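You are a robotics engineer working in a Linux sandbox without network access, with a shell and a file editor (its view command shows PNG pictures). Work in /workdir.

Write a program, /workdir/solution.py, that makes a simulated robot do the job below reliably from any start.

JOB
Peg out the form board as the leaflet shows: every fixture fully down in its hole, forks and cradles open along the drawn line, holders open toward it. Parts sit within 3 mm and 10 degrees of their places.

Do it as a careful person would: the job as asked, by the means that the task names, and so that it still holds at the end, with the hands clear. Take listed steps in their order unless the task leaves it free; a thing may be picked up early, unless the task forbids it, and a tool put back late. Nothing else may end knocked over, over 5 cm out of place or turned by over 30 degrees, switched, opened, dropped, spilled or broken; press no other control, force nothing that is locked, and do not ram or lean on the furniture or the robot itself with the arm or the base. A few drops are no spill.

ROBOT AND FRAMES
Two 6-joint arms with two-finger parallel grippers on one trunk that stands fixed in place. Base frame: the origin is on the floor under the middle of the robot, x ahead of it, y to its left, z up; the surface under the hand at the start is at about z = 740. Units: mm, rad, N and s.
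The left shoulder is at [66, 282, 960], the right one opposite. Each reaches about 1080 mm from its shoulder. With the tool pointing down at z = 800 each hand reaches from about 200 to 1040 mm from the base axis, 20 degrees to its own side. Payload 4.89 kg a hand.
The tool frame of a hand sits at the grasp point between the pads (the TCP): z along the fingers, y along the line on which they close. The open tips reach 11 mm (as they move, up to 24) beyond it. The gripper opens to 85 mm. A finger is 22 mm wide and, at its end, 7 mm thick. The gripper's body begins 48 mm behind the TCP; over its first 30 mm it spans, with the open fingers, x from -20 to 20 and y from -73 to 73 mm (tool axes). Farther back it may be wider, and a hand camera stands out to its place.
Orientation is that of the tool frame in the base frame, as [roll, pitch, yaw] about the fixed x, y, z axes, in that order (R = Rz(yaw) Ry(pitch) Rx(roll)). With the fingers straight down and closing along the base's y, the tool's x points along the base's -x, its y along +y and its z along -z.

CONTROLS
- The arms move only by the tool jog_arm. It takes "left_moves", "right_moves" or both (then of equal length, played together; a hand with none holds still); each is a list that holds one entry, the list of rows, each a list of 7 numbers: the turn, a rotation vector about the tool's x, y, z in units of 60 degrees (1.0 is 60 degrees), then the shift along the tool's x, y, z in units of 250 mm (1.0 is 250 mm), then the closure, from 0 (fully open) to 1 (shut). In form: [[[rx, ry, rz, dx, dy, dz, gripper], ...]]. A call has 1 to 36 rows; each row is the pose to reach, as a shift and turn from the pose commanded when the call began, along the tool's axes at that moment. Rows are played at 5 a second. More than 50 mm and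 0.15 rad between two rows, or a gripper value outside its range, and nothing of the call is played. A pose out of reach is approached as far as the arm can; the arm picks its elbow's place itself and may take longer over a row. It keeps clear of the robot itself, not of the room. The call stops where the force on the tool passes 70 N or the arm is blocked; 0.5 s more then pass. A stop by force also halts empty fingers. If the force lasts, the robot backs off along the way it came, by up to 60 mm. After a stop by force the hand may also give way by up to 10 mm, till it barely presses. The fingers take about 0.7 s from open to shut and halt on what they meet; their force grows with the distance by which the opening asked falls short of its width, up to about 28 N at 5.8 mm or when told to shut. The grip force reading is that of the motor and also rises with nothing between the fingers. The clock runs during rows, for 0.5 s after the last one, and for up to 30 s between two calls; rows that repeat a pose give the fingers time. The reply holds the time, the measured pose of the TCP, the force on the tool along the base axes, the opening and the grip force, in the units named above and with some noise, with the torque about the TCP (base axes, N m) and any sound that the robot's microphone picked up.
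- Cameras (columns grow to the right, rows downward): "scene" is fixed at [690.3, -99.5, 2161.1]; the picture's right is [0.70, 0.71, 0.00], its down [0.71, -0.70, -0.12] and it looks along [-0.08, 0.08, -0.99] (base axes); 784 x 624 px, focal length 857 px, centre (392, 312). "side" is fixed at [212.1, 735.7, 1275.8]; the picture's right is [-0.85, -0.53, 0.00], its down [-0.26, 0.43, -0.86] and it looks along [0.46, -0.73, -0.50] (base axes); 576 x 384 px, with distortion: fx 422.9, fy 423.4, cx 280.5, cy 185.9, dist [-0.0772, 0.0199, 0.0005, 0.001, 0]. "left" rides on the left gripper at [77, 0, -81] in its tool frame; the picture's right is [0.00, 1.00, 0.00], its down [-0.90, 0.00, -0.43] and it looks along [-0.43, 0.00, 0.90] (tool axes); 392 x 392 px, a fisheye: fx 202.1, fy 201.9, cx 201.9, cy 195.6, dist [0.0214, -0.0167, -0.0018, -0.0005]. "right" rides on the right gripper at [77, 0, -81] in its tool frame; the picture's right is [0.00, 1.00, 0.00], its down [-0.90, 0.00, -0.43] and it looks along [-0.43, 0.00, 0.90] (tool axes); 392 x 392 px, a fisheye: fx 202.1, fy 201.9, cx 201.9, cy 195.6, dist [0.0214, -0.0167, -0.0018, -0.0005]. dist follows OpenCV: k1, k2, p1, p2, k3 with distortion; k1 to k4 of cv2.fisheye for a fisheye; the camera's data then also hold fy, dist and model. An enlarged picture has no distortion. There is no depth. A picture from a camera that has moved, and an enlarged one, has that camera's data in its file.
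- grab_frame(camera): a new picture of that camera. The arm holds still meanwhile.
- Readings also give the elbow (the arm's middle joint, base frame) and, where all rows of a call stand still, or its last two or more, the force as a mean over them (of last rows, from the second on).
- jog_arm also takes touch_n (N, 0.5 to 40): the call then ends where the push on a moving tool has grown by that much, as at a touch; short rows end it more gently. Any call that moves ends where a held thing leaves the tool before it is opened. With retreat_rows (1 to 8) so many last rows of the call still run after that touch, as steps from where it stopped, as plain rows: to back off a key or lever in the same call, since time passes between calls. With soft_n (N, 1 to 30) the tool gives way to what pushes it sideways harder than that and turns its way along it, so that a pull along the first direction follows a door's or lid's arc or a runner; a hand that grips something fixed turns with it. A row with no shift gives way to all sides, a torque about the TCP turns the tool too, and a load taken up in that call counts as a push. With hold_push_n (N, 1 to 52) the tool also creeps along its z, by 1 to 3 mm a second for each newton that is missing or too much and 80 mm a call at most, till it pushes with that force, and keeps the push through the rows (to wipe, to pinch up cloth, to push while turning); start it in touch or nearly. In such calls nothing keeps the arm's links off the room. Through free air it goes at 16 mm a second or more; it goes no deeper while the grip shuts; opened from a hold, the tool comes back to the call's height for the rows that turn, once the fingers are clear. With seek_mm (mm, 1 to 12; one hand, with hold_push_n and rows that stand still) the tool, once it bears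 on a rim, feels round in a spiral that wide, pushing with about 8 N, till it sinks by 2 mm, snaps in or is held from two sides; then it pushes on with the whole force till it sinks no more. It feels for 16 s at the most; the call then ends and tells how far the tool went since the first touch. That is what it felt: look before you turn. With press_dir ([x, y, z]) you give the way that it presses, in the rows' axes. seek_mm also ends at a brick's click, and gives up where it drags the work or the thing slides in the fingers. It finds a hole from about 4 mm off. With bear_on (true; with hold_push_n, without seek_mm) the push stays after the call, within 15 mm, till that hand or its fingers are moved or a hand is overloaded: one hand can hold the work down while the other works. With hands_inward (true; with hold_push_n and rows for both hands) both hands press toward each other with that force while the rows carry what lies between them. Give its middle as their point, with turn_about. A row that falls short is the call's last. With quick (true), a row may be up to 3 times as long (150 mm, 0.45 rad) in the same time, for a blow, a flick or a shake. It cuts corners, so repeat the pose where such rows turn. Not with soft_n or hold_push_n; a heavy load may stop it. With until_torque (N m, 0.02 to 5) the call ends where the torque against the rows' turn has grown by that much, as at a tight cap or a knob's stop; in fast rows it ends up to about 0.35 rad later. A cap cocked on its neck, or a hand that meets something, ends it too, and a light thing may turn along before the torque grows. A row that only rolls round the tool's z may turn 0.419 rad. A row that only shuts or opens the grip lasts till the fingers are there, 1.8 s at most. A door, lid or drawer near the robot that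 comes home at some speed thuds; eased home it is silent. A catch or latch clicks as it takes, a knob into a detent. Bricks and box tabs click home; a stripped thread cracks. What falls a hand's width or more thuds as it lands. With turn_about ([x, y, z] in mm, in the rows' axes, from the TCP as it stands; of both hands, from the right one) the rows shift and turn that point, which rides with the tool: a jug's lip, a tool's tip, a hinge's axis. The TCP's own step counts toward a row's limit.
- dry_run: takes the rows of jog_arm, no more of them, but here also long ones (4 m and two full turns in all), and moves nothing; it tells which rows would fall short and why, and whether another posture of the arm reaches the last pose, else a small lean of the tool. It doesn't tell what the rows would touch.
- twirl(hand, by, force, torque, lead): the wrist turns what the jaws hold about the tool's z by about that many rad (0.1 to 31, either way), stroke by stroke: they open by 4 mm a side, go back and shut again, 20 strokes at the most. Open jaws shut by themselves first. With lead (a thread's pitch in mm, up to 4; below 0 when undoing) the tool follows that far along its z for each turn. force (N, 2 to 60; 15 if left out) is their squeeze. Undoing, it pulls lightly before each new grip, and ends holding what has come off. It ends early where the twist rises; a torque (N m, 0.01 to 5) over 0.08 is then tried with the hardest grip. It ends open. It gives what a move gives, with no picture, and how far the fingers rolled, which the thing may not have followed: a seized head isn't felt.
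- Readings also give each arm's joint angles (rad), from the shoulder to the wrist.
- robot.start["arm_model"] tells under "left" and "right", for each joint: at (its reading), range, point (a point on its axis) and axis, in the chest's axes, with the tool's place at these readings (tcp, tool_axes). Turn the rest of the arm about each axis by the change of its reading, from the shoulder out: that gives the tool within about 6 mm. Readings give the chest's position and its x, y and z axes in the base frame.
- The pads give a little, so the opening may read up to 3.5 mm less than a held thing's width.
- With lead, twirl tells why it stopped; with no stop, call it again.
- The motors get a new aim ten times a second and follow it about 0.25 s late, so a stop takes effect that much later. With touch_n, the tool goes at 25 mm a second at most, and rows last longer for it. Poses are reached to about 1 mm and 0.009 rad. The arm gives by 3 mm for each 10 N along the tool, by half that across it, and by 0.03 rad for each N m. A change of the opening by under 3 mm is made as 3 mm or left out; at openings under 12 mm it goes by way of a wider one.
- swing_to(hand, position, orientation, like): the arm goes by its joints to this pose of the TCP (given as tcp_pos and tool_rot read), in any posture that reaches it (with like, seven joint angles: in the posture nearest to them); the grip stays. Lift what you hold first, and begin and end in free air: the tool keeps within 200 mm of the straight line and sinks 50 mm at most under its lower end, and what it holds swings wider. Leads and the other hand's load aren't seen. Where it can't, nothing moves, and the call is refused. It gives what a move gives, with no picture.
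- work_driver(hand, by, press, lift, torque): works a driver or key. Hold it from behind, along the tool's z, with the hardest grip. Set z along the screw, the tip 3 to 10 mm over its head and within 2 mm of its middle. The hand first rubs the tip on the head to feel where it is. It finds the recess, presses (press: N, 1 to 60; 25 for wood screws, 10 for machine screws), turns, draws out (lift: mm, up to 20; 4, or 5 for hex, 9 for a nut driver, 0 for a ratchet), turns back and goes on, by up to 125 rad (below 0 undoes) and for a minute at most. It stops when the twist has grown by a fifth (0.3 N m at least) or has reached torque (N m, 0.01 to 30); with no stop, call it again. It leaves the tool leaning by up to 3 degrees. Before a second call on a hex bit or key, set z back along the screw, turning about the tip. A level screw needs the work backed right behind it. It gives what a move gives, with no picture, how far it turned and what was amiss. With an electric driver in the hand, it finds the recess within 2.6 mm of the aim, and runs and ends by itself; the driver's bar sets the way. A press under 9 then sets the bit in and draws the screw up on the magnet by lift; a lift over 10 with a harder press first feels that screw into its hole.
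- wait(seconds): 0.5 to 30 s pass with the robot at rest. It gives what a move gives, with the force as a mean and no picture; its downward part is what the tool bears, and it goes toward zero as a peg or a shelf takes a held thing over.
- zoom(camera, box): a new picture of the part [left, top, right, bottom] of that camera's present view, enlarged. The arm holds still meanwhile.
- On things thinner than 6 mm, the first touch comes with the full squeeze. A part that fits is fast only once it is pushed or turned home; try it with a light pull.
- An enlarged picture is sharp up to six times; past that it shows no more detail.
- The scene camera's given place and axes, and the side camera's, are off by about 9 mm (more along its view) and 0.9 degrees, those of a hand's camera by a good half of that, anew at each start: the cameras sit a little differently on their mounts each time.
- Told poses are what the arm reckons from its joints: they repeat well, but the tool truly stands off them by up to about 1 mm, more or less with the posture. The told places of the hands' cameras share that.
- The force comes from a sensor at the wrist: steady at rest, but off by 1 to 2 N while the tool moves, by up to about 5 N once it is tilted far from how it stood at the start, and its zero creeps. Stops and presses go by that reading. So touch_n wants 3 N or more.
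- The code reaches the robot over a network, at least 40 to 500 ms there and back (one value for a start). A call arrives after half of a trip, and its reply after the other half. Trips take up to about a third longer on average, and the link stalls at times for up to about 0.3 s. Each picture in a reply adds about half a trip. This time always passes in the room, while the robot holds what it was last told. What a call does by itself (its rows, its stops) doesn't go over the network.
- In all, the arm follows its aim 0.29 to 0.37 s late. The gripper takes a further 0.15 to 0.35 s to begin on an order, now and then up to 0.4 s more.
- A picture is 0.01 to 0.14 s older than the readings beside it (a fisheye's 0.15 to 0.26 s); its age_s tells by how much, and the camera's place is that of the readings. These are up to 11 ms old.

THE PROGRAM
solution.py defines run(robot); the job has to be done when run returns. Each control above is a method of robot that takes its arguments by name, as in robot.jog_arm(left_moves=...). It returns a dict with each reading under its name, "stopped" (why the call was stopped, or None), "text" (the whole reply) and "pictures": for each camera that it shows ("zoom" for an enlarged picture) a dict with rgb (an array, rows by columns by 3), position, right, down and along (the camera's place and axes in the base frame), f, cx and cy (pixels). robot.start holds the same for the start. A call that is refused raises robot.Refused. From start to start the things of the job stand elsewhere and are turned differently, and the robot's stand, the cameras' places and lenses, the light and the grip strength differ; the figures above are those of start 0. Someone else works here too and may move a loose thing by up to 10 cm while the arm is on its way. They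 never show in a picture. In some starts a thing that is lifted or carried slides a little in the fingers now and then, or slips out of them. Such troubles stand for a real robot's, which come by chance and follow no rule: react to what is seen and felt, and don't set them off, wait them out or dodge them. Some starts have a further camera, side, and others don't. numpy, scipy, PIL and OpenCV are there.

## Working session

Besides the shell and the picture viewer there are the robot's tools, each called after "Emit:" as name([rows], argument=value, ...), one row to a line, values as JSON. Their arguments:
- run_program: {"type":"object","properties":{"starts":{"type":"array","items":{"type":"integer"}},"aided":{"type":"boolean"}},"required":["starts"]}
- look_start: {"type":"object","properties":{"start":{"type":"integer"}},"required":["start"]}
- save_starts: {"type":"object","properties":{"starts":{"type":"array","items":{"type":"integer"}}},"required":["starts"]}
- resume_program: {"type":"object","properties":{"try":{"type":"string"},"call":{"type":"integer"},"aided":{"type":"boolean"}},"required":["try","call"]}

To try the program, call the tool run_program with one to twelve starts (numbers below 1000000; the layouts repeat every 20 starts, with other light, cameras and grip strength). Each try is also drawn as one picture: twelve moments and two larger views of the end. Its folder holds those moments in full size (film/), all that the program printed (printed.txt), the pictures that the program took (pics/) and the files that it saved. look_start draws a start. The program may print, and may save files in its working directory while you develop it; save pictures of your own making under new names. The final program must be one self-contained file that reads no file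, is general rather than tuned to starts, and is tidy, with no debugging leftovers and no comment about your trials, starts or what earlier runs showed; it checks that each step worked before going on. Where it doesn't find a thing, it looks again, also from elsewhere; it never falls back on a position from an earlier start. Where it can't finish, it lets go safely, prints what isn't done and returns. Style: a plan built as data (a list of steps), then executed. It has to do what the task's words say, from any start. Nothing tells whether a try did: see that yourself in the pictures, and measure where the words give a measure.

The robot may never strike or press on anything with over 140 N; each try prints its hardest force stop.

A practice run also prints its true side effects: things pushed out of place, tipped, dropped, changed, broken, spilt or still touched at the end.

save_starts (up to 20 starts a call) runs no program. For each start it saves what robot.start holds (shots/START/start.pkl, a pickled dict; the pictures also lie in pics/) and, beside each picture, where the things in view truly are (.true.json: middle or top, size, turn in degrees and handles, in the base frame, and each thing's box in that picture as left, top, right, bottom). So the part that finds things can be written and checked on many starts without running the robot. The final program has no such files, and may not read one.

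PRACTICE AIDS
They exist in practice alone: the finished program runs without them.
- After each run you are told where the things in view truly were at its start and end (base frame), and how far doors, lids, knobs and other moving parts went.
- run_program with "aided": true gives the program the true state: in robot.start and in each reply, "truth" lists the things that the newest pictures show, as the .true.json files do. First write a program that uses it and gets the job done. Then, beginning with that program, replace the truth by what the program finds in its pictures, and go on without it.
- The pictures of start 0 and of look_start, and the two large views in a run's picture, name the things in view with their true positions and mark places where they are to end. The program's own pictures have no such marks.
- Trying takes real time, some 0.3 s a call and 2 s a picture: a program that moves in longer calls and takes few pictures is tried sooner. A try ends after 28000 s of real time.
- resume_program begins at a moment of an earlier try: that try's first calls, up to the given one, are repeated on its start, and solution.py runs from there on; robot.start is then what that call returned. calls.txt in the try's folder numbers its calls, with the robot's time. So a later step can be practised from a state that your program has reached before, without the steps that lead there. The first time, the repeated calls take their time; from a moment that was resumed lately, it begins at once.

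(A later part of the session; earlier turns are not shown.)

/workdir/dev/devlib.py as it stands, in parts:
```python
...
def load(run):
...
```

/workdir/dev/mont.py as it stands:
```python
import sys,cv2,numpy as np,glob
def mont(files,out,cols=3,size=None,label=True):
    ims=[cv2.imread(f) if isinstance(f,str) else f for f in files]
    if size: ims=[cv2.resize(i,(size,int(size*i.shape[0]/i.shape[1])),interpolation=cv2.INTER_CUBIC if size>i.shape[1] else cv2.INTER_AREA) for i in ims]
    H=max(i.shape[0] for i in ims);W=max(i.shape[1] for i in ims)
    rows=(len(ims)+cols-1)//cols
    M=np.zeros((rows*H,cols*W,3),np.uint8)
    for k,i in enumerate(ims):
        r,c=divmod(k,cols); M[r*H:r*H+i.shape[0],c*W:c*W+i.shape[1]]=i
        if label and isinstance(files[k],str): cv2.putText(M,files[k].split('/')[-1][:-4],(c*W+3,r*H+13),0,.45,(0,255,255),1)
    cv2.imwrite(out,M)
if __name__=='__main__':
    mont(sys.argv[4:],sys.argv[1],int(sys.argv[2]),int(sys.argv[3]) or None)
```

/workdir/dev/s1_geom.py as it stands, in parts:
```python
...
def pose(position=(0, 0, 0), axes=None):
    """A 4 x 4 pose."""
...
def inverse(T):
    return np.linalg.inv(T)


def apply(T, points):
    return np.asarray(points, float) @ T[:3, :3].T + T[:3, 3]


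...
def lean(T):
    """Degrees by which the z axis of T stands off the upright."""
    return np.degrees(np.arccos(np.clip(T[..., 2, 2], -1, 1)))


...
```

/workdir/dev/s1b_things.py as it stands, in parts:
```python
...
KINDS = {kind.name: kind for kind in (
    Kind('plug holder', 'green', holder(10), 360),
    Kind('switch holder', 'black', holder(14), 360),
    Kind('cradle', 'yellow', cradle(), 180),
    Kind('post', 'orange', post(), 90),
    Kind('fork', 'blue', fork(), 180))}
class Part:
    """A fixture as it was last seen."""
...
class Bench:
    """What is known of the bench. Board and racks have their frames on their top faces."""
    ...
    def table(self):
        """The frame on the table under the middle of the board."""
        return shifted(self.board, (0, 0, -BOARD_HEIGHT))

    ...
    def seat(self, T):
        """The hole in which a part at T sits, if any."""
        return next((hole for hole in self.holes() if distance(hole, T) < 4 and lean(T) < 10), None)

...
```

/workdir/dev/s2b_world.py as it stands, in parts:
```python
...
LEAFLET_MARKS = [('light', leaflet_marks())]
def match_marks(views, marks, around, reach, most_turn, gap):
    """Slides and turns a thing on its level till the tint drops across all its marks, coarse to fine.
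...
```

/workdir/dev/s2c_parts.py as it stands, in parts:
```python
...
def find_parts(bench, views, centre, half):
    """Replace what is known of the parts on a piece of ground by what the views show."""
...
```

```bash
cd /workdir/dev; cat s2c_parts.py s3_arm.py
```

```text
# ------------------------------------------------------------------ finding the fixtures

Fit = collections.namedtuple('Fit', 'score outline colour pose')
ON_ITS_LEVEL = (3, 3, 0.1, 0.003, 0.003, 0.2)


def best_views(views, point):
    """For each place of the camera, the view that shows a point best."""
    chosen = {}
    for view in views:
        at, scale = view.project(point), view.scale(point)
        merit = min(at.min() / scale, (view.size - at).min() / scale, 30) + view.f / 400
        key = tuple(view.eye.round())
        if view.shows(at, border=6) and merit > chosen.get(key, (0, None))[0]:
            chosen[key] = merit, view
    return [view for _, view in chosen.values()]


@functools.lru_cache(maxsize=None)
def orientations(kind, usual):
    """Ways for a part to rest: the usual ones, or all the others."""
    rolls = (0,) if kind.is_round else range(0, kind.symmetry, 90 if usual else 45)
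    level = [turn('z', yaw) @ turn('y', tilt) for tilt in (0, 180) for yaw in
             ((0,) if kind.is_round else range(0, kind.symmetry, 15))]
    return (level if usual else []) + [turn('z', heading) @ turn('y', tilt) @ turn('z', roll)
                                       for tilt in ((90, 50) if usual else (22, 45, 68, 90, 115, 140))
                                       for heading in range(0, 360, 15) for roll in rolls]


class Matcher:
    """Works out how a part of some kind lies near a point."""

    def __init__(self, bench, kind, views, point, but=None):
        self.bench, self.kind, self.point, self.but = bench, kind, point, but
        self.views = best_views(views, point)
        self.edges = EdgeFit(kind.solid, self.views, bench.occluders(point, but), kind.colour)

    def colour_share(self, T):
        """How much of the body shows the part's colour."""
        solid, values = self.kind.solid, [np.zeros(1)]
        for view in self.views:
            index, _ = self.edges.visible(view, T)
            index = index[solid.owner[index] > 0]
            if len(index):
                at = view.project(apply(T, solid.point[index] - 1.5 * solid.outward[index]))
                values.append(sample(view.tint(self.kind.colour), at[None])[0])
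        return float(np.mean(np.concatenate(values)))

    def sunk(self, T):
        """How deep the part would be in the table or in a plate."""
        solid = self.kind.solid
        points = apply(T, solid.point[solid.owner > 0] if self.bench.seat(T) is not None else solid.point)
        depth = self.bench.table[2, 3] - points[:, 2].min()
        for plate, place in self.bench.plates():
            heights = apply(inverse(place), points) @ plate.planes[:, :3].T + plate.planes[:, 3]
            depth = max(depth, -heights.max(1).min())
        return depth

    def rate(self, T):
        score, outline = self.edges.support(T)
        return Fit(score - 25 * max(0, self.sunk(T) - 2), outline, self.colour_share(T), T)

    def plain(self, fit):
        return fit.outline > 0.6 and fit.colour > 0.55 and fit.score > 25 * len(self.views)

    def best_of(self, guesses, reaches, **limits):
        return sorted((self.rate(self.edges.refine(T, reaches, **limits)) for T in guesses), key=lambda f: -f.score)

    def turned(self, T):
        """The poses that look much like T."""
        yaws = range(0, 90, 10) if self.kind.is_round else range(0, self.kind.symmetry, 90)
        return [T @ pose(axes=turn('z', yaw)) for yaw in yaws]

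    def in_hole(self, hole):
        """The best fit of the part seated in a hole."""
        guesses = [hole] if self.kind.is_round else self.turned(hole)
        return self.best_of(guesses, (2, 1), spreads=(1, 1, 0.4, 0.01, 0.01, 0.002 if self.kind.is_round else 0.1))[0]

    def evidence(self, view):
        """For each pixel: above zero where it has the colour, below where not, zero where it can't tell."""
        image = view.tint(self.kind.colour) - 0.5
        taken, screened = np.zeros((2, *image.shape), np.uint8)
        foot = np.append(self.point[:2], self.bench.table[2, 3] + 4)
        for solid, T in self.edges.others:
            if solid.radius < 50:
                taken |= view.outline(solid, T)
            elif (solid.hides(apply(inverse(T), [foot]), apply(inverse(T), view.eye))[0]
                  and not solid.contains(apply(inverse(T), [foot]))[0]):
                screened |= view.outline(solid, T)
        return np.where(taken | (1 - view.free), 0, np.where(screened, np.maximum(image, 0), image)).astype(np.float32)

    def outline_guesses(self, turns, count):
        """Poses whose outlines cover the colour best in all views."""
        solid = self.kind.solid
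        shifts = np.array(list(itertools.product(range(-14, 15, 2), range(-14, 15, 2), range(-12, 13, 3))))
        body = [piece - solid.middle - (0, 0, PEG_LENGTH / 2) for piece in solid.pieces[1:]]
        scores = np.zeros((len(turns), len(shifts)))
        for view in self.views:
            at, k = view.project(self.point), 0.6 / view.scale(self.point)
            patch = cv2.warpAffine(cv2.GaussianBlur(self.evidence(view), (0, 0), 0.4 / k),
                                   np.column_stack([k * np.eye(2), 44 - k * at]), (89, 89))
            u, v = np.clip(np.round((view.project(self.point + shifts) - at) * k) + 20, 0, 40).astype(int).T
            flat = k * (view.project(self.point + np.eye(3)) - at)
            for row, R in zip(scores, turns):
                shape = np.zeros((49, 49), np.uint8)
                for piece in body:
                    corners = np.round((piece @ R.T @ flat + 24) * 8).astype(np.int32)
                    cv2.fillConvexPoly(shape, cv2.convexHull(corners), 1, shift=3)
                template = 1.6 * shape - 0.6 * cv2.dilate(shape, np.ones((5, 5), np.uint8))
                row += cv2.matchTemplate(patch, template.astype(np.float32), cv2.TM_CCORR)[v, u]
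        guesses = []
        for n in np.argsort(-scores.max(1)):
            T = pose(self.point + shifts[scores[n].argmax()] - turns[n] @ (solid.middle + (0, 0, PEG_LENGTH / 2)), turns[n])
            if all(angle_between(T, other) > 24 for other in guesses):
                guesses.append(T)
            if len(guesses) == count:
                break
        return guesses

    def anywhere(self):
        """The best fit of the part in any pose."""
        fits = []
        for usual in (True, False):
            guesses = self.outline_guesses(orientations(self.kind, usual), 5 if self.kind.is_round else 14)
            if usual and self.colour_share(guesses[0]) < 0.45:
                return self.rate(guesses[0])
            leaders = self.best_of(guesses, (4, 2))[:3]
            fits += self.best_of([fit.pose for fit in leaders], (2, 1.2, 0.8))
            best = max(fits, key=lambda fit: fit.score)
            if not 0.42 < best.outline < 0.75 or best.colour < 0.5:
                break
        return self.best_of(self.turned(best.pose), (1.5, 0.8))[0]


def colour_peaks(bench, colour, views, centre, half):
    """Yields places where the colour shows from all sides and no known part accounts for it."""
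    axes = [np.arange(-h, h + 1, 4.0) for h in half] + [np.array([9.0, 17, 25, 33, 41])]
    points = np.stack(np.meshgrid(*axes, indexing='ij'), -1) + np.append(centre[:2], bench.table[2, 3])
    points = points.reshape(len(axes[0]), -1, 3)
    allowed = np.ones(points.shape[:2], bool)
    for solid, T in bench.plates():
        allowed &= ~solid.contains(apply(inverse(T), points.reshape(-1, 3) - 4 * UP)).reshape(allowed.shape)
    places = [view.project(points).astype(np.float32) for view in views]
    shown = [view.shows(at) for view, at in zip(views, places)]
    known = None
    while True:
        if known != len(bench.parts):
            known, stations = len(bench.parts), collections.defaultdict(lambda: np.zeros((3, *allowed.shape)))
            things = [(part.kind.solid, part.pose) for part in bench.parts] + bench.screens()
            for view, at, seen in zip(views, places, shown):
                taken = np.zeros(view.free.shape, np.uint8)
                for solid, T in things:
                    taken |= view.outline(solid, T)
                size = (round(7 * view.f / 380) | 1,) * 2
                untold = 1 - cv2.dilate(taken, np.ones(size, np.uint8)).astype(np.float32)
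                stations[tuple(view.eye.round())] += seen * np.array([
                    sample(cv2.blur(view.tint(colour) * untold, size), at), sample(cv2.blur(untold, size), at), seen])
            tinted, told = sum(s[:2] / np.maximum(s[2], 1) for s in stations.values())
            strength = tinted / np.maximum(told + 0.3, 1.8)
            strength = cv2.blur(strength.reshape(len(axes[0]), len(axes[1]), -1), (3, 3)).reshape(allowed.shape)
        k = np.unravel_index(np.argmax(strength * allowed), allowed.shape)
        if strength[k] * allowed[k] < 0.45:
            return
        allowed &= np.linalg.norm(points - points[k], axis=2) > 14
        yield points[k]


def find_parts(bench, views, centre, half):
    """Replace what is known of the parts on a piece of ground by what the views show."""
    inside = lambda point, spare=0: np.all(np.abs(point[:2] - centre[:2]) < np.add(half, spare))
    bench.parts = [part for part in bench.parts if not inside(part.middle)]
    taken = lambda point: any(np.linalg.norm(part.middle - point) < 13 for part in bench.parts)
    for hole in bench.holes():
        stem = apply(hole, [(0, 0, 10), (0, 0, 15), (0, 0, 20)])
        if inside(stem[0]) and not taken(stem[1]):
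            seen = best_views(views, stem[1])
            fits = []
            for kind in KINDS.values():
                if seen and np.mean([sample(v.tint(kind.colour), v.project(stem)[None]) for v in seen]) > 0.5:
                    matcher = Matcher(bench, kind, views, stem[1])
                    fit = matcher.in_hole(hole)
                    if matcher.plain(fit) and bench.seat(fit.pose) is not None:
                        fits.append((fit.score, Part(kind, fit.pose)))
            bench.parts += [max(fits, key=lambda f: f[0])[1]] if fits else []
    for kind in sorted(KINDS.values(), key=lambda kind: kind.colour == 'black'):
        for point in itertools.islice(colour_peaks(bench, kind.colour, views, centre, half), 10):
            matcher = Matcher(bench, kind, views, point)
            if len(matcher.views) > 1:
                fit = matcher.anywhere()
                part = Part(kind, fit.pose)
                if matcher.plain(fit) and not taken(part.middle):
                    bench.parts.append(part)
# ------------------------------------------------------------------ the arms

TOOL_DOWN = np.diag([-1.0, 1.0, -1.0])
CAMERA_MOUNT = pose((77, 0, -81), turn('y', -25.5) @ turn('z', 90))
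FULL_OPENING = 85.3


def tip_reach(opening):
    """How far the fingertips stand beyond the TCP at an opening."""
    return np.sqrt(57.15 ** 2 - (np.asarray(opening) / 2 - 4.9) ** 2) - 32.8


def finger_boxes(opening):
    """Pads and the ribs behind them, in the tool frame."""
    tip, inner = float(tip_reach(opening)), opening / 2
    return [part for side in (-1, 1) for part in (
        box((-11, 11), (side * inner, side * (inner + 7)), (tip - 38, tip)),
        box((-8, 8), (side * inner, side * (inner + 10.5)), (tip - 38, tip - 5)),
        box((-8, 8), (side * inner, side * (inner + 13)), (tip - 38, tip - 9)))]


def body_boxes(opening, extra=0.0):
    """Knuckles, palm and the boxes on the gripper, in the tool frame."""
    root, outer = float(tip_reach(opening)) - 38, opening / 2 + 31
    boxes = [box((-16, 16), (-outer, outer), (-48, root)),
             box((-20, 20), (-73, 73), (-92, -48)),
             box((-20, 20), (-outer - 10, outer + 10), (-48, root - 18)),
             box((-57, -25), (-18, 18), (-125, -77)),
             box((-13, 13), (-17, 17), (-17, 17), pose((80, 0, -95), turn('y', -25.5))),
             box((25, 70), (-8, 8), (-125, -95))]
    return [(frame, half + extra) for frame, half in boxes]


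@functools.lru_cache(maxsize=None)
def hand_boxes(opening):
    """Frames and half sizes of the whole hand; its body is given some air."""
    boxes = finger_boxes(opening) + body_boxes(opening, extra=2.0)
    return np.array([frame for frame, _ in boxes]), np.array([half for _, half in boxes])


class Kinematics:
    """Closed-form reach of one arm with its elbow up, built from the robot's own model."""

    MOST_ROLL = 2.95

    def __init__(self, model, chest, chest_axes):
        points = np.array(model['point']) @ chest_axes + chest
        axes = np.array(model['axis']) @ chest_axes
        across = unit(axes[1])
        in_plane = lambda v: np.linalg.norm(v - (v @ across) * across)
        wrist = points[5] + axes[5] * ((points[6] - points[5]) @ axes[5])
        self.base = np.array([points[0][0], points[0][1], points[1][2]])
        self.sideways = (wrist - self.base) @ across
        self.hand = np.linalg.norm(np.array(model['tcp']) @ chest_axes + chest - wrist)
        self.knuckle = in_plane(wrist - points[4])
        self.upper, self.lower = in_plane(points[3] - points[1]), in_plane(points[4] - points[3])

    def _plane(self, position, pointing):
        """Wrist centre, the arm plane's forward and sideways axes, and the fifth joint's axis."""
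        wrist = position - self.hand * pointing
        flat = (wrist - self.base)[:, :2]
        radius = np.maximum(np.linalg.norm(flat, axis=1), abs(self.sideways) + 1)
        heading = np.arctan2(flat[:, 1], flat[:, 0]) - np.arcsin(self.sideways / radius)
        forward = np.stack([np.cos(heading), np.sin(heading), 0 * heading], 1)
        across = np.cross(UP, forward)
        return wrist, forward, across, unit(np.cross(pointing, across))

    def roll(self, T):
        """The last joint's angle for a stack of tool poses."""
        fifth = self._plane(T[:, :3, 3], T[:, :3, 2])[3]
        return np.arctan2(np.sum(fifth * T[:, :3, 1], 1), -np.sum(fifth * T[:, :3, 0], 1))

    def line(self, A, B, step, turn_step):
        """Poses from A (left out) to B on a straight line that keeps the last joint off its ends."""
        rolls = self.roll(np.array([A, B]))
        swing = np.arccos(np.clip(A[:3, 2] @ B[:3, 2], -1, 1)) + abs(rolls[1] - rolls[0])
        count = int(max(1, np.ceil(distance(A, B) / step), np.ceil(swing / turn_step)))
        s = np.arange(1, count + 1)[:, None] / count
        position = A[:3, 3] + s * (B[:3, 3] - A[:3, 3])
        pointing = unit(A[:3, 2] + s * (B[:3, 2] - A[:3, 2]))
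        fifth = self._plane(position, pointing)[3]
        roll = rolls[0] + s * (rolls[1] - rolls[0])
        x = -fifth * np.cos(roll) - np.cross(pointing, fifth) * np.sin(roll)
        T = np.tile(np.eye(4), (count, 1, 1))
        T[:, :3] = np.stack([x, np.cross(pointing, x), pointing, position], 2)
        return T

    def links(self, T):
        """For a stack of tool poses: which are in easy reach, and balls round wrist and forearm."""
        position, pointing = T[:, :3, 3], T[:, :3, 2]
        wrist, forward, across, fifth = self._plane(position, pointing)
        knuckle = wrist - self.knuckle * fifth
        end = knuckle - self.sideways * across
        out, rise = np.sum((end - self.base) * forward, 1), end[:, 2] - self.base[2]
        span = np.hypot(out, rise)
        reached = ((span < self.upper + self.lower - 12) & (out > 250) & (np.abs(self.roll(T)) < self.MOST_ROLL)
                   & (np.abs(np.sum(pointing * across, 1)) < 0.92))
        cosine = (self.upper ** 2 + span ** 2 - self.lower ** 2) / (2 * self.upper * span)
        slope = np.arctan2(rise, out) + np.arccos(np.clip(cosine, -1, 1))
        elbow = self.base + self.upper * (np.cos(slope)[:, None] * forward + np.sin(slope)[:, None] * UP)
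        balls = ([position - back * pointing for back in (115, 150, 195, 242, 265)]
                 + [knuckle + s * fifth for s in (50, 0, -20)] + [(knuckle + end) / 2]
                 + [end + s * (elbow - end) for s in (0, 0.2, 0.4, 0.7, 1)])
        return reached, np.stack(balls, 1), np.array([44, 48, 50, 54, 50, 54, 56, 52, 56, 62, 56, 56, 60, 75.0])


class Arm:
    """One arm: its readings, the pose it was last told, and moves to poses of the base frame."""

    def __init__(self, robot, name):
        start = robot.start
        self.robot, self.name = robot, name
        self.side = 1 if name == 'left' else -1
        self.kinematics = Kinematics(start['arm_model'][name], np.array(start['chest position']),
                                     np.array(start['chest axes']))
        self.lens = start['pictures'][name]
        self.mount, self.offset, self.table_colour = CAMERA_MOUNT, np.zeros(3), TABLE_COLOUR
        self.rest = pose((430, 520 * self.side, 1020), TOOL_DOWN)
        self.closure = 0.0
        self.read(start)
        self.told = self.pose

    def read(self, reply):
        self.reply = reply
        self.pose = pose(reply[self.name + '_tcp_pos'] + self.offset,
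                         Rotation.from_euler('xyz', reply[self.name + '_tool_rot']).as_matrix())
        self.opening = float(reply[self.name + '_gripper_width'])
        self.force = np.array(reply[self.name + '_wrist_force'], float)

    def _play(self, poses, **options):
        steps = inverse(self.told) @ np.array(poses)
        rows = np.column_stack([Rotation.from_matrix(steps[:, :3, :3]).as_rotvec() / (np.pi / 3),
                                steps[:, :3, 3] / 250, np.full(len(steps), self.closure)])
        self.read(self.robot.jog_arm(**{self.name + '_moves': [rows.tolist()]}, **options))
        stopped = self.reply['stopped']
        self.told = self.pose if stopped else poses[-1]
        return not stopped

    def follow(self, waypoints, step=32.0, **options):
        """Go through the waypoints on straight lines. True if nothing stopped the arm."""
        poses, here = [], self.told
        for there in waypoints:
            poses += list(self.kinematics.line(here, there, step, 0.09)) + [there] * 2
            here = there
        goal, start = poses[-1], self.told
        for k in range(0, len(poses), 26):
            if not self._play(poses[k:k + 26], **options):
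                return False
        for _ in range(3):
            if distance(self.pose, goal) < 1.2 or options:
                break
            self.read(self.robot.wait(seconds=0.5))
        arrived = distance(self.pose, goal) < 5 and angle_between(self.pose, goal) < 2
        # Taking the reading as the new reference cancels the arm's sag on the next short move.
        if distance(start, goal) > 3 and not options:
            self.told = pose(self.pose[:3, 3], self.told[:3, :3] if arrived else self.pose[:3, :3])
        return arrived

    def set_opening(self, opening):
        self.closure = float(np.clip(1 - opening / FULL_OPENING, 0, 1))
        self._play([self.told] * 3)

    def camera(self, tool=None):
        return (self.pose if tool is None else tool) @ self.mount

    def zoom(self, centre, radius):
        """An enlarged picture of the ball round centre."""
        v = apply(inverse(self.camera()), centre)
        off_axis = np.arctan2(np.hypot(v[0], v[1]), v[2])
        middle = np.array([self.lens['cx'], self.lens['cy']]) + self.lens['f'] * off_axis * unit(v[:2])
        size = self.lens['rgb'].shape[0]
        half = float(np.clip(self.lens['f'] * np.arctan(radius / np.linalg.norm(v)), size / 12, size * 0.3))
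        u, w = np.clip(middle, half, size - half)
        reply = self.robot.zoom(camera=self.name, box=[round(u - half), round(w - half), round(u + half), round(w + half)])
        picture = reply['pictures']['zoom']
        tool = pose(self.pose[:3, 3], picture_axes(picture) @ CAMERA_MOUNT[:3, :3].T)
        return View(picture, tool @ self.mount, tool, self.opening, self.table_colour)
```

```bash
cd /workdir/dev; cat s4_plan.py s5_job.py devlib.py t_det.py x_data.py; for d in ../runs/011_start1[6-9]; do echo "== $d"; cat $d/log.txt; done
```

```text
# ------------------------------------------------------------------ ways for the arms

def stacked(boxes):
    return np.array([frame for frame, _ in boxes]), np.array([half for _, half in boxes])


class Space:
    """The room that one arm has between the things on the bench and the other arm."""

    def __init__(self, arm, bench, but=()):
        self.kinematics, self.side = arm.kinematics, arm.side
        self.level = bench.board[2, 3]
        self.obstacles = Obstacles(bench.boxes(but) + [box((250, 500), (-420 * arm.side, -640 * arm.side), (990, 1400))])

    def room(self, poses, shape):
        """Least gap round arm and hand at each pose; far below zero where it is out of reach."""
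        reached, balls, radii = self.kinematics.links(poses)
        room = np.where(reached, self.obstacles.ball_room(balls, radii + 5), -99.0)
        open_ = room > 0
        if open_.any():
            room[open_] = np.minimum(room[open_], self.obstacles.box_room(poses[open_, None] @ shape[0], shape[1]))
        return room

    def room_along(self, waypoints, shape):
        lines = [self.kinematics.line(A, B, 12, 0.08) for A, B in zip(waypoints, waypoints[1:])]
        return self.room(np.concatenate(lines), shape).min()

    def route(self, A, B, shape):
        """Waypoints from A to B: straight, or as low as may be over the things, or by way of open ground."""
        if self.room_along([A, B], shape) > 12:
            return [B]
        tight = np.minimum(self.room(np.array([A, B]), shape), 5) - 1.5
        middle = np.array([500, 130 * self.side, 0])
        for height, pull in itertools.product((60, 85, 115, 150, 200, 270), (0, 0.4, 1)):
            a, b = (shifted(T, (0, 0, max(0, self.level + height - T[2, 3]))) for T in (A, B))
            way = [a] + [shifted(T, pull * (middle - T[:3, 3]) * (1, 1, 0)) for T in (a, b) if pull] + [b]
            if (self.room_along(way, shape) > 9 and self.room_along([A, a], shape) > tight[0]
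                    and self.room_along([b, B], shape) > tight[1]):
                return way + [B]
        return None


def aimed(eye, target, depth, heading=0):
    """The tool pose that puts the camera at eye and shows the target, and depth beyond it, clear of the fingers."""
    sight = turn('z', -heading) @ (target - eye)
    to_target, to_far_side = np.degrees(np.arctan2(sight[0] + np.array([0, depth]), -sight[2]))
    pitch = max(min(0, to_target - 5), to_far_side - 34)
    axes = turn('z', heading) @ turn('y', -pitch) @ turn('x', 0.8 * np.degrees(np.arcsin(unit(sight)[1]))) @ TOOL_DOWN
    return pose(eye - axes @ CAMERA_MOUNT[:3, 3], axes)
# ------------------------------------------------------------------ the job

# Views of the board for calibration: heading, pitch, roll, distance and the point looked at.
CALIBRATION_VIEWS = [(0, 10, 0, 330, (-20, 40)), (0, 15, -25, 280, (-40, 30)), (0, -20, 0, 230, (0, 0)),
                     (0, 15, 25, 200, (-40, 60)), (70, 5, 0, 190, (-45, 40)), (0, 5, 0, 180, (-40, 110)),
                     (-70, 5, 0, 250, (-45, 60))]
# Camera places for a survey, from the middle of the ground; y counts toward the arm's own side.
SURVEY_EYES = [(-200, -160, 300), (-200, 160, 300), (130, 130, 330), (-10, -30, 370)]


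class Trouble(Exception):
    """Something did not go as planned; the bench has to be looked at again."""


class Job:
    def __init__(self, robot):
        self.robot = robot
        self.arms = [Arm(robot, 'left'), Arm(robot, 'right')]
        self.bench = None

    # -- moving

    def travel(self, arm, goal, load=(), but=()):
        """Take the hand to a pose through free air. False if there is no way."""
        for other in self.arms:
            if other is not arm and distance(other.pose, other.rest) > 30:
                self.park(other)
        return self.go(arm, goal, load, but)

    def go(self, arm, goal, load=(), but=()):
        shape = stacked(finger_boxes(arm.opening) + body_boxes(arm.opening, 2) + list(load))
        way = Space(arm, self.bench, but).route(arm.told, goal, shape)
        if way is None:
            return False
        if not arm.follow(way):
            raise Trouble('the arm did not get where it was sent')
        return True

    def park(self, arm):
        if self.bench is None or not self.go(arm, arm.rest):
            arm.follow([shifted(arm.told, (0, 0, max(0, arm.rest[2, 3] - arm.told[2, 3]))), arm.rest])

    def take_station(self, arm, target, offset, depth):
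        """Bring the camera to the offset from the target, or as near to that as the room allows."""
        for share, heading in itertools.product((1, 0.75, 0.5, 0.25), (0, -35 * arm.side, 35 * arm.side)):
            if self.travel(arm, aimed(target + np.multiply(offset, (share, share, 1)), target, depth, heading)):
                return True
        return False

    # -- getting to know the bench

    def find_board(self):
        """Find the board in the scene camera, or else from a raised hand."""
        guess = pose((680, 0, 758))
        picture = self.robot.grab_frame(camera='scene')['pictures']['scene']
        scene = View(picture, pose(picture['position'], picture_axes(picture)))
        board, drop = match_marks([scene], BOARD_MARKS, guess, 220, 25, 14)
        for arm in self.arms:
            if drop < 0.5:
                arm.follow([aimed(np.array([400, 60 * arm.side, 1180]), guess[:3, 3], 250)])
                board, drop = match_marks([arm.zoom(guess[:3, 3], 400)], BOARD_MARKS, guess, 220, 25, 14)
                self.park(arm)
        if drop < 0.5:
            raise Trouble('the form board was not found')
        self.bench = Bench(board)

    def learn_camera(self, arm):
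        """Calibrate a hand's camera on the board's holes. Returns wide views of the bench."""
        bench = self.bench
        centre = bench.board[:3, 3]
        self.take_station(arm, centre + (30, 0, 0), (-260, 70 * arm.side, 380), 300)
        wide = [arm.zoom(centre + (30, y, 0), 330) for y in (-130, 130)]
        arm.table_colour = table_colour(wide)
        board, _ = match_marks(wide, BOARD_MARKS, bench.board, 50, 5, 8)
        views = []
        for heading, pitch, roll, far, (x, y) in CALIBRATION_VIEWS:
            axes = turn('z', heading) @ TOOL_DOWN @ turn('y', pitch) @ turn('x', roll)
            target = apply(board, (x, y * arm.side, 0))
            eye = target - far * axes @ turn('y', -34) @ UP
            if self.travel(arm, pose(eye - axes @ CAMERA_MOUNT[:3, 3], axes)):
                views.append(arm.zoom(target, 0.4 * far))
        found = calibrate(views, board)
        if found is None:
            raise Trouble('the holes of the form board were not made out')
        arm.mount, board = found
        if arm is self.arms[-1]:
            bench.board = board
        # Both arms are made to tell the same place for the board.
        arm.offset = bench.board[:3, 3] - board[:3, 3]
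        arm.pose, arm.told = shifted(arm.pose, arm.offset), shifted(arm.told, arm.offset)
        for view in wide:
            view.camera = shifted(view.tool, arm.offset) @ arm.mount
        return wide

    def photograph(self, arm, centre, half):
        """Wide views and a tiling of close views of a piece of ground, from several sides."""
        counts = np.ceil(np.divide(half, 78)).astype(int)
        tiles = [centre + (x, y, 0) for x, y in itertools.product(*[
            (2 * (np.arange(n) + 0.5) / n - 1) * h for n, h in zip(counts, half)])]
        wide, close = [], []
        for x, y, z in SURVEY_EYES:
            if self.take_station(arm, centre, (x, y * arm.side, z), half[0]):
                wide.append(arm.zoom(centre, 300))
                close += [arm.zoom(tile, 100) for tile in tiles]
        return wide, close

    def survey_side(self, arm):
        bench = self.bench
        wide, close = self.photograph(arm, apply(bench.board, (15, 315 * arm.side, 0)), (215, 150))
        guess = bench.board @ pose((0, 295 * arm.side, RACK_HEIGHT - BOARD_HEIGHT))
        rack, drop = match_marks(wide, RACK_MARKS, guess, 110, 15, 8)
        arm.table_colour = table_colour(wide)
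        for view in wide + close:
            view.table_colour = arm.table_colour
        if drop > 0.25:
            bench.racks[arm.side] = rack
        if arm.side < 0:
            tray, drop = match_marks(wide, TRAY_MARKS, bench.table @ pose((-50, -470, 0)), 130, 30, 10)
            bench.tray = tray if drop > 0.2 else None
        return wide, close

    def get_ready(self):
        for arm in self.arms:
            self.park(arm)
        self.find_board()
        for arm in self.arms[::-1]:
            wide = self.learn_camera(arm)
            if self.bench.leaflet is None:
                leaflet, drop = match_marks(wide, LEAFLET_MARKS, self.bench.table @ pose((160, 0, 0)), 120, 12, 8)
                self.bench.leaflet = leaflet if drop > 0.35 else None
            self.data.append((arm.name, wide, *self.survey_side(arm)))
import pickle,sys,glob,time,os
D=os.path.dirname(os.path.abspath(__file__))
for f in ['s0_head','s1_geom','s1b_things','s2_view','s2b_world','s2c_parts','s3_arm','s4_plan','s4b_grasp','s5_job']:
    if os.path.exists(f'{D}/{f}.py'): exec(compile(open(f'{D}/{f}.py').read(),f,'exec'))
from mont import mont
def overlay(view,solid,T,img=None,up=2,col=(255,0,255),fit=None):
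    if img is None: img=cv2.resize(view.rgb[:,:,::-1],None,fx=up,fy=up,interpolation=cv2.INTER_CUBIC)
    idx,rim=(fit or EdgeFit(solid,[view])).visible(view,T)
    for p,r,s in zip(view.project(apply(T,solid.point[idx])),rim,solid.seam[idx]):
        cv2.circle(img,tuple(np.round((p+.5)*up-.5).astype(int)),1 if up>1.5 else 0,(255,255,0) if s else col if r else (255,255,255),-1)
    return img
def crop(img,view,X,half,up=2,out=300):
    c=(view.project(np.asarray(X,float))+.5)*up;h=half*view.scale(np.asarray(X,float))*up
    k=out/(2*h);return cv2.warpAffine(img,np.array([[k,0,-k*(c[0]-h)],[0,k,-k*(c[1]-h)]]),(out,out),flags=cv2.INTER_LINEAR)
def unpack(d):
    return View(dict(rgb=cv2.imdecode(d['png'],1),f=d['f'],cx=d['cx'],cy=d['cy']),d['camera'],d['tool'],d.get('opening',85.3))
def load(run):
    D=pickle.load(open(glob.glob(f'/workdir/runs/{run}')[0]+'/data.pkl','rb'))
    b=Bench(D['board']);b.racks,b.tray,b.leaflet=D['racks'],D['tray'],D['leaflet']
    V={n:[[unpack(d) for d in vs] for vs in rest] for n,rest in D['views'].items()}
    for n,(w0,w,c) in V.items():
        sh=table_colour(w0+w)
        for v in w0+w+c: v.table_colour=sh
    return b,V,D
from devlib import *
import devlib
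NAMES={'plug holder':'plug holder','switch holder':'switch holder','ferrite cradle':'cradle','corner post':'post','routing fork':'fork'}
VERB='-v' in sys.argv
_any=Matcher.anywhere;_ih=Matcher.in_hole
FITS=[]
def anywhere(s):
    t=time.time();f=_any(s);FITS.append((s.kind.name,f))
    if VERB: print('  any',s.kind.name,s.point.round(),apply(f.pose,s.kind.solid.middle).round(),'lean %.0f'%lean(f.pose),[round(float(x),2) for x in f[:3]],len(s.views),'%.1fs'%(time.time()-t))
    return f
def in_hole(s,h):
    f=_ih(s,h);FITS.append((s.kind.name,f))
    if VERB: print('  hole',s.kind.name,s.point.round(),[round(float(x),2) for x in f[:3]])
    return f
Matcher.anywhere=anywhere;Matcher.in_hole=in_hole
def compare(b,truth):
    out=[];left=list(b.parts);errs=[]
    for t in truth:
        if t['name'] not in NAMES: continue
        c=[p for p in left if p.kind.name==NAMES[t['name']] and np.linalg.norm(p.middle-t['centre'])<14]
        if not c: out.append('MISS %s %s tilt %s'%(t['name'],t['centre'],t['tilt']));continue
        p=min(c,key=lambda p:np.linalg.norm(p.middle-t['centre']));left.remove(p)
        e=np.linalg.norm(p.middle-t['centre']);dl=lean(p.pose)-t['tilt'];errs.append(e)
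        dy=(np.degrees(np.arctan2(p.pose[1,0],p.pose[0,0]))-t['yaw']+p.kind.symmetry/2)%p.kind.symmetry-p.kind.symmetry/2 if t['tilt']<20 else 0
        if e>3.5 or abs(dl)>5 or abs(dy)>8: out.append('BAD %s %s e%.1f dl%.0f dy%.0f'%(t['name'],t['centre'],e,dl,dy))
    fk=[p for p in left if p.kind.name=='fork']
    if len(fk)!=4: out.append('forks %d'%len(fk))
    out+=['EXTRA %s %s'%(p.kind.name,p.middle.round()) for p in left if p.kind.name!='fork']
    return out,errs
if __name__=='__main__':
  for run in [a for a in sys.argv[1:] if a[0]!='-']:
    b,V,D=load(run);t=time.time();ims=[];FITS.clear()
    for n,sd in(('left',1),('right',-1)):
        find_parts(b,V[n][2],apply(b.board,(15,315*sd,0)),(215,150))
    out,errs=compare(b,D['truth'])
    acc=[f for _,f in FITS if any(p.pose is f.pose for p in b.parts)];rej=[f for _,f in FITS if not any(p.pose is f.pose for p in b.parts)]
    print(run,'%.0fs'%(time.time()-t),'err %.1f/%.1f'%(np.median(errs),max(errs)),'min acc',np.min([f[:3] for f in acc],0).round(2),'rej',len(rej),max([(round(f.outline,2),round(f.colour,2)) for f in rej],default=None),out,flush=True)
    if '-p' in sys.argv:
        for p in b.parts:
            if b.seat(p.pose) is None:
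                vs=best_views(V['left' if p.middle[1]>b.board[1,3] else 'right'][2],p.middle)
                for v in (vs[0],vs[-1]): ims.append(crop(overlay(v,p.kind.solid,p.pose,up=3,fit=EdgeFit(p.kind.solid,[v],b.occluders(p.middle,p))),v,p.middle,36,up=3,out=250))
        mont(ims,'/tmp/a.png',6)
import pickle,time
LOG=open('log.txt','w')
def log(*a): print(*a,file=LOG,flush=True)
def show(T): return None if T is None else (*T[:3,3].round(1).tolist(),round(float(np.degrees(np.arctan2(T[1,0],T[0,0]))),1))
_mm=match_marks
def match_marks(*a):
    T,d=_mm(*a);log('match',show(T),round(d,2));return T,d
def pack(v): return dict(png=cv2.imencode('.png',v.rgb)[1],f=v.f,cx=v.centre[0]+.5,cy=v.centre[1]+.5,camera=v.camera,tool=v.tool)
def run(robot):
    t=time.time()
    job=Job(robot);job.data=[]
    job.get_ready()
    b=job.bench
    log(show(b.board),[a.offset.round(1) for a in job.arms],[(inverse(CAMERA_MOUNT)@a.mount)[:3,3].round(1) for a in job.arms],time.time()-t,time.process_time())
    pickle.dump(dict(views={n:[[pack(v) for v in vs] for vs in rest] for n,*rest in job.data},board=b.board,racks=b.racks,tray=b.tray,leaflet=b.leaflet,truth=robot.start['truth'],arm_model=robot.start['arm_model']),open('data.pkl','wb'))
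== ../runs/011_start16
match (725.3, 36.7, 758.0, 0.0) 0.99
match (695.2, 27.6, 758.0, 0.3) 0.99
match (853.9, 37.2, 739.9, -1.2) 0.97
match (710.0, -254.4, 760.9, -0.5) 0.74
match (613.1, -424.1, 739.9, 0.0) 0.77
match (701.6, 25.2, 757.9, -0.3) 0.97
match (710.7, 337.0, 760.9, -7.1) 0.73
(705.1, 30.1, 757.9, 0.0) [array([ 0.4,  1.2, -0.8]), array([0., 0., 0.])] [array([ 1.5, -0.1, -5.5]), array([0.6, 4.4, 4.9])] 116.4214289188385 11.106445653
== ../runs/011_start17
match (600.4, -22.0, 758.0, -0.5) 1.0
match (594.8, -21.3, 758.0, 0.1) 0.96
match (761.9, -36.4, 740.0, 3.9) 0.91
match (604.5, -314.1, 761.0, -3.0) 0.58
match (512.0, -474.5, 740.0, -0.2) 0.81
match (611.7, -17.0, 758.0, 0.1) 0.97
match (605.5, 274.4, 761.0, -0.2) 0.77
(605.4, -21.2, 758.0, -0.2) [array([ 0.8, -1.1,  0.3]), array([0., 0., 0.])] [array([ -3.2,   2. , -12.4]), array([-0.4,  3.4,  2.6])] 151.53315830230713 11.697635286
== ../runs/011_start18
match (642.0, -27.0, 758.0, -1.4) 0.99
match (650.4, -15.8, 758.0, 0.5) 0.97
match (814.0, -6.0, 740.2, 2.8) 0.95
match (654.1, -314.7, 761.2, 0.2) 0.67
match (563.1, -475.0, 740.2, -0.8) 0.75
match (654.0, -12.7, 758.2, 0.2) 0.92
match (653.9, 276.0, 761.2, 0.2) 0.63
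(654.7, -19.7, 758.2, 0.2) [array([-1.6, -1.6, -0.3]), array([0., 0., 0.])] [array([-4. ,  1.9, -8.7]), array([-2. ,  4.1, -0.4])] 162.35901546478271 11.020093743
== ../runs/011_start19
match (620.0, -74.7, 758.0, 0.0) 0.99
match (617.2, -67.7, 758.0, -0.3) 0.88
match (766.6, -134.8, 739.8, -1.4) 0.85
match (605.1, -365.4, 760.8, -0.0) 0.73
match (512.8, -525.5, 739.8, -0.0) 0.77
match (602.4, -69.7, 757.8, -0.3) 0.83
match (605.9, 224.6, 760.8, -0.0) 0.87
(605.9, -70.4, 757.8, -0.0) [array([1. , 0.2, 0.3]), array([0., 0., 0.])] [array([2.8, 2. , 5.7]), array([-6.7, -0.1, -8.3])] 134.7806839942932 11.020086651
```

```bash
cd /workdir/dev; export OMP_NUM_THREADS=1 OPENBLAS_NUM_THREADS=1; (python3 t_det.py 010_start{2..10} > /tmp/det_a.txt 2>&1 &) ; python3 t_det.py 011_start{11..19} > /tmp/det_b.txt 2>&1; sleep 20; cat /tmp/det_a.txt /tmp/det_b.txt
```

```text
010_start2 27s err 0.8/1.5 min acc [334.66   0.87   0.77] rej 6 (0.46, 0.33) ['BAD corner post [774.0, -233.0, 766.0] e1.0 dl1 dy23']
010_start3 35s err 2.0/3.0 min acc [317.15   0.81   0.73] rej 8 (0.57, 0.34) ['BAD corner post [584.0, -448.0, 766.0] e0.4 dl1 dy18', 'BAD corner post [623.0, -448.0, 766.0] e0.5 dl1 dy28']
010_start4 24s err 0.5/0.9 min acc [340.58   0.91   0.74] rej 1 (0.5, 0.2) ['BAD corner post [684.0, -348.0, 766.0] e0.6 dl0 dy37']
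010_start5 33s err 0.7/1.0 min acc [326.35   0.82   0.76] rej 12 (0.49, 0.24) ['BAD corner post [851.0, -299.0, 766.0] e0.7 dl0 dy-15']
010_start6 23s err 0.5/0.8 min acc [324.86   0.85   0.84] rej 5 (0.56, 0.41) []
010_start7 30s err 1.0/1.7 min acc [333.74   0.87   0.8 ] rej 6 (0.51, 0.84) []
010_start8 19s err 1.2/1.9 min acc [285.62   0.88   0.81] rej 4 (0.49, 0.3) ['BAD corner post [627.0, -183.0, 766.0] e1.1 dl0 dy31', 'BAD corner post [589.0, -334.0, 766.0] e0.9 dl1 dy13']
010_start9 24s err 1.2/1.6 min acc [312.46   0.88   0.88] rej 3 (0.58, 0.37) []
011_start11 22s err 1.3/1.7 min acc [295.55   0.91   0.84] rej 3 (0.42, 0.35) ['BAD corner post [537.0, -363.0, 766.0] e1.4 dl0 dy-9', 'BAD corner post [774.0, -393.0, 766.0] e1.5 dl0 dy-9']
011_start12 20s err 0.6/0.9 min acc [319.08   0.88   0.89] rej 1 (0.35, 0.12) ['BAD corner post [637.0, -397.0, 766.0] e0.2 dl0 dy18', 'BAD corner post [669.0, -233.0, 766.0] e0.5 dl0 dy16', 'BAD corner post [773.0, -251.0, 766.0] e0.6 dl0 dy-15']
011_start13 19s err 0.7/1.1 min acc [336.04   0.84   0.78] rej 0 None ['BAD corner post [485.0, -300.0, 766.0] e1.1 dl0 dy43']
011_start14 28s err 0.8/1.0 min acc [291.58   0.89   0.85] rej 1 (0.34, 0.44) ['BAD corner post [725.0, -404.0, 766.0] e1.0 dl0 dy-42']
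011_start15 40s err 0.7/1.4 min acc [329.38   0.89   0.73] rej 8 (0.69, 0.47) ['BAD corner post [538.0, -281.0, 766.0] e0.5 dl0 dy-38']
011_start16 18s err 0.8/1.8 min acc [327.36   0.83   0.74] rej 0 None ['BAD corner post [739.0, -350.0, 766.0] e0.6 dl0 dy-23']
011_start17 15s err 1.2/1.6 min acc [318.79   0.84   0.84] rej 0 None []
011_start18 17s err 1.0/1.7 min acc [305.52   0.87   0.68] rej 3 (0.6, 0.34) ['BAD corner post [537.0, -237.0, 766.0] e1.0 dl0 dy20']
011_start19 22s err 1.1/1.6 min acc [340.36   0.92   0.76] rej 1 (0.44, 0.24) ['BAD corner post [486.0, -447.0, 766.0] e0.6 dl0 dy28']
```

```bash
cd /workdir/dev; cat /tmp/det_a.txt | tail -1; cat > mk_scenes.py <<'EOF'
from devlib import *
out={}
for n in map(int,sys.argv[2:]):
    run=glob.glob(f'/workdir/runs/0[01][019]_start{n}')[-1].split('/')[-1]
    b,V,D=load(run)
    if b.leaflet is None:
        b.leaflet,drop=match_marks(V['right'][0],LEAFLET_MARKS,b.table@pose((160,0,0)),120,12,8);print('leaflet',n,drop)
    for nm,sd in(('left',1),('right',-1)):
        find_parts(b,V[nm][2],apply(b.board,(15,315*sd,0)),(215,150))
    out[n]=dict(board=b.board,racks=b.racks,tray=b.tray,leaflet=b.leaflet,parts=[(p.kind.name,p.pose) for p in b.parts],truth=D['truth'],arm_model=D['arm_model'])
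pickle.dump(out,open(sys.argv[1],'wb'))
EOF
export OMP_NUM_THREADS=1 OPENBLAS_NUM_THREADS=1; ls -d ../runs/0[01][019]_start0; python3 mk_scenes.py sc_a.pkl {0..9} & python3 mk_scenes.py sc_b.pkl {10..19}; wait; ls -la sc_*.pkl
```

```text
010_start9 24s err 1.2/1.6 min acc [312.46   0.88   0.88] rej 3 (0.58, 0.37) []
../runs/009_start0
leaflet 1 0.8804076243255098
-rw-r--r-- 1 agent agent 80791 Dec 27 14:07 sc_a.pkl
-rw-r--r-- 1 agent agent 80806 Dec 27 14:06 sc_b.pkl
```

```bash
cd /workdir/dev; cat /tmp/det_a.txt | tail -2; cat > scenes.py <<'EOF'
from devlib import *
SC={**pickle.load(open(D+'/sc_a.pkl','rb')),**pickle.load(open(D+'/sc_b.pkl','rb'))}
def scene(n):
    s=SC[n];b=Bench(s['board']);b.racks,b.tray,b.leaflet=s['racks'],s['tray'],s['leaflet']
    b.parts=[Part(KINDS[k],T) for k,T in s['parts']]
    return b
def hdg(v): return np.degrees(np.arctan2(v[1],v[0]))
def describe(b,p):
    T=p.pose;rel=apply(inverse(b.board),p.middle)
    st='seat' if b.seat(T) is not None else 'up' if lean(T)<8 else 'L%d'%lean(T)
    return '%s:%s(%d,%d,%d)%s'%(p.kind.name[:2],st,*rel,' y%d'%hdg(T[:3,0]) if lean(T)<8 else ' h%d xz%.1f'%(hdg(T[:3,2]),T[2,0]))
if __name__=='__main__':
    for n in range(20):
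        b=scene(n);print(n,len(b.parts),b.board[:2,3].round(),' '.join(describe(b,p) for p in b.parts if b.seat(p.pose) is None))
EOF
python3 scenes.py
```

```text
010_start9 24s err 1.2/1.6 min acc [312.46   0.88   0.88] rej 3 (0.58, 0.37) []
010_start10 30s err 0.7/1.3 min acc [288.84   0.84   0.79] rej 8 (0.51, 0.42) []
0 19 [656. -21.] pl:up(-117,311,3) y-7 pl:L89(-86,420,-7) h102 xz-0.0 cr:L90(153,233,-4) h21 xz-1.0 sw:L90(30,405,-4) h88 xz0.0 po:L90(-157,-347,-8) h-172 xz-0.2 po:up(-102,-212,7) y42 po:up(61,-211,8) y64 po:L91(-97,-394,-8) h-176 xz0.4
1 19 [655. -20.] pl:L90(-163,343,-7) h-168 xz-0.0 pl:L89(154,313,-7) h-39 xz-0.0 pl:L89(113,204,-6) h-10 xz1.0 sw:L89(1,413,-6) h54 xz-1.0 sw:L89(-66,203,-6) h-12 xz1.0 po:up(-43,-376,9) y47 po:up(-46,-210,9) y35 po:L57(103,-195,0) h88 xz-0.4 po:up(16,-212,9) y42
2 19 [655. -20.] pl:up(-119,226,3) y-128 pl:L89(32,432,-6) h76 xz-1.0 cr:L52(73,203,-3) h-98 xz0.1 sw:L45(-76,202,0) h-95 xz0.0 sw:L89(122,420,-6) h75 xz1.0 po:L90(-156,-339,-8) h-174 xz-1.0 po:up(-79,-376,8) y25 po:up(119,-213,8) y30
3 19 [605. -71.] pl:up(-119,216,4) y-164 pl:up(68,376,2) y-43 sw:L90(-36,401,-6) h136 xz1.0 sw:up(-113,376,4) y86 sw:up(-52,376,3) y-48 po:L90(-89,-382,-7) h-164 xz-0.8 po:up(-20,-377,8) y23 po:up(-119,-265,8) y-3 po:up(18,-377,8) y6
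4 19 [655.  30.] pl:L89(39,411,-7) h100 xz0.0 pl:up(82,210,3) y71 pl:L89(-35,424,-6) h77 xz1.0 cr:L90(-153,306,-6) h165 xz0.0 sw:L89(172,369,-4) h12 xz-0.0 sw:up(-118,235,3) y176 po:up(28,-378,8) y24
5 19 [756.  81.] pl:L89(49,412,-8) h118 xz-0.0 cr:L89(159,283,-7) h-24 xz0.0 cr:L90(-171,283,-4) h-156 xz-1.0 sw:L89(6,413,-7) h57 xz-1.0 sw:L89(13,200,-4) h-20 xz0.0 sw:up(119,220,2) y-12 po:up(95,-380,8) y76
6 19 [755.  30.] pl:L89(-22,421,-6) h89 xz-1.0 cr:L90(-150,323,-4) h-154 xz-1.0 cr:L89(156,263,-4) h22 xz-1.0 sw:L50(-63,203,-1) h-54 xz0.8 sw:L89(7,426,-6) h87 xz1.0 sw:L89(162,364,-4) h13 xz0.0 po:up(100,-211,8) y10
7 19 [705.  30.] pl:up(119,303,2) y44 pl:L89(-67,434,-6) h101 xz1.0 sw:L51(101,202,-2) h-75 xz0.8 sw:L90(87,432,-4) h80 xz-0.0 po:L56(-60,-196,0) h96 xz-0.8 po:L56(63,-197,0) h96 xz-0.1
8 19 [705.  31.] pl:up(120,341,2) y-55 cr:L88(3,201,-7) h-24 xz-0.0 sw:L89(163,212,-3) h5 xz-0.0 sw:L89(17,401,-7) h34 xz1.0 po:up(-116,-364,7) y33 po:up(-78,-213,8) y17
9 19 [605.  81.] pl:up(-117,367,3) y-89 pl:L93(122,219,-6) h-2 xz0.0 cr:L90(-14,425,-4) h70 xz-1.0 sw:L90(53,409,-3) h98 xz-0.0 po:L58(-110,-197,0) h102 xz-0.3 po:L59(94,-205,0) h-103 xz0.3 po:up(198,-289,8) y46
10 19 [755. -20.] pl:L51(88,201,-3) h-93 xz0.8 pl:L89(171,301,-7) h12 xz-1.0 cr:L89(-15,202,-7) h-23 xz-0.0 sw:L90(-38,416,-4) h98 xz0.0 po:L90(1,-428,-8) h-85 xz0.4
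11 19 [654. -69.] pl:L89(-11,425,-8) h91 xz0.0 pl:L89(72,204,-7) h-98 xz-0.0 cr:L89(168,242,-7) h9 xz0.0 sw:L90(136,349,-7) h-32 xz-1.0 po:up(-118,-292,8) y72 po:up(69,-210,8) y63 po:up(118,-322,8) y21
12 19 [655. -20.] pl:L90(54,427,-8) h89 xz-0.0 sw:L89(151,284,-7) h-6 xz-1.0 sw:L90(153,248,-3) h-35 xz-0.0 po:up(14,-212,8) y69 po:up(-17,-376,8) y27 po:up(118,-230,8) y56
13 19 [605. -20.] pl:L51(16,201,-2) h-88 xz-0.0 cr:L90(-29,410,-4) h113 xz-1.0 sw:L90(-139,203,-6) h-144 xz-1.0 sw:L50(102,201,-2) h-98 xz0.8 po:up(-119,-279,8) y73
14 19 [605. -70.] pl:L90(-168,335,-6) h173 xz1.0 pl:L90(-155,261,-6) h173 xz1.0 cr:L90(-30,204,-7) h-28 xz-0.0 cr:L89(-29,427,-5) h68 xz-1.0 sw:L90(2,409,-4) h95 xz0.0 sw:up(96,377,2) y86 po:up(-69,-378,8) y52 po:up(-86,-211,8) y54 po:up(120,-333,8) y48 po:L90(154,-209,-8) h18 xz-1.0
15 19 [655. -70.] pl:L50(62,201,-2) h-85 xz-0.8 pl:L50(104,201,-2) h-90 xz0.8 sw:L89(148,349,-4) h-4 xz0.0 sw:L50(-70,200,-1) h-73 xz-0.8 sw:L90(-158,355,-3) h145 xz0.0 po:up(-117,-210,8) y30 po:L56(28,-196,0) h90 xz-0.8 po:up(63,-214,8) y73
16 19 [705.  30.] pl:L89(-130,374,-8) h154 xz0.0 cr:L89(106,414,-7) h95 xz-0.0 sw:up(-92,223,2) y27 sw:L89(130,213,-7) h2 xz-1.0 po:up(-46,-376,8) y14 po:up(-118,-225,9) y17 po:L90(-159,-350,-7) h169 xz-0.9 po:up(34,-379,8) y82
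17 19 [605. -21.] cr:L89(4,417,-7) h118 xz-0.0 sw:L90(38,430,-7) h106 xz-1.0 sw:up(-119,218,3) y137 sw:L89(70,411,-7) h93 xz1.0
18 19 [655. -20.] pl:up(-118,273,2) y173 cr:up(116,220,1) y41 sw:L89(170,363,-7) h19 xz1.0 po:up(-119,-217,8) y64 po:L90(150,-254,-8) h-1 xz-1.0
19 19 [606. -70.] pl:L89(-17,434,-7) h103 xz1.0 cr:L90(100,202,-3) h-15 xz0.3 sw:L90(149,246,-6) h12 xz-1.0 sw:L89(-104,418,-7) h99 xz-1.0 sw:L90(-166,255,-3) h178 xz0.0 po:up(-119,-377,8) y33 po:L90(-166,-238,-8) h176 xz-1.0 po:L58(133,-251,-1) h2 xz0.0
```

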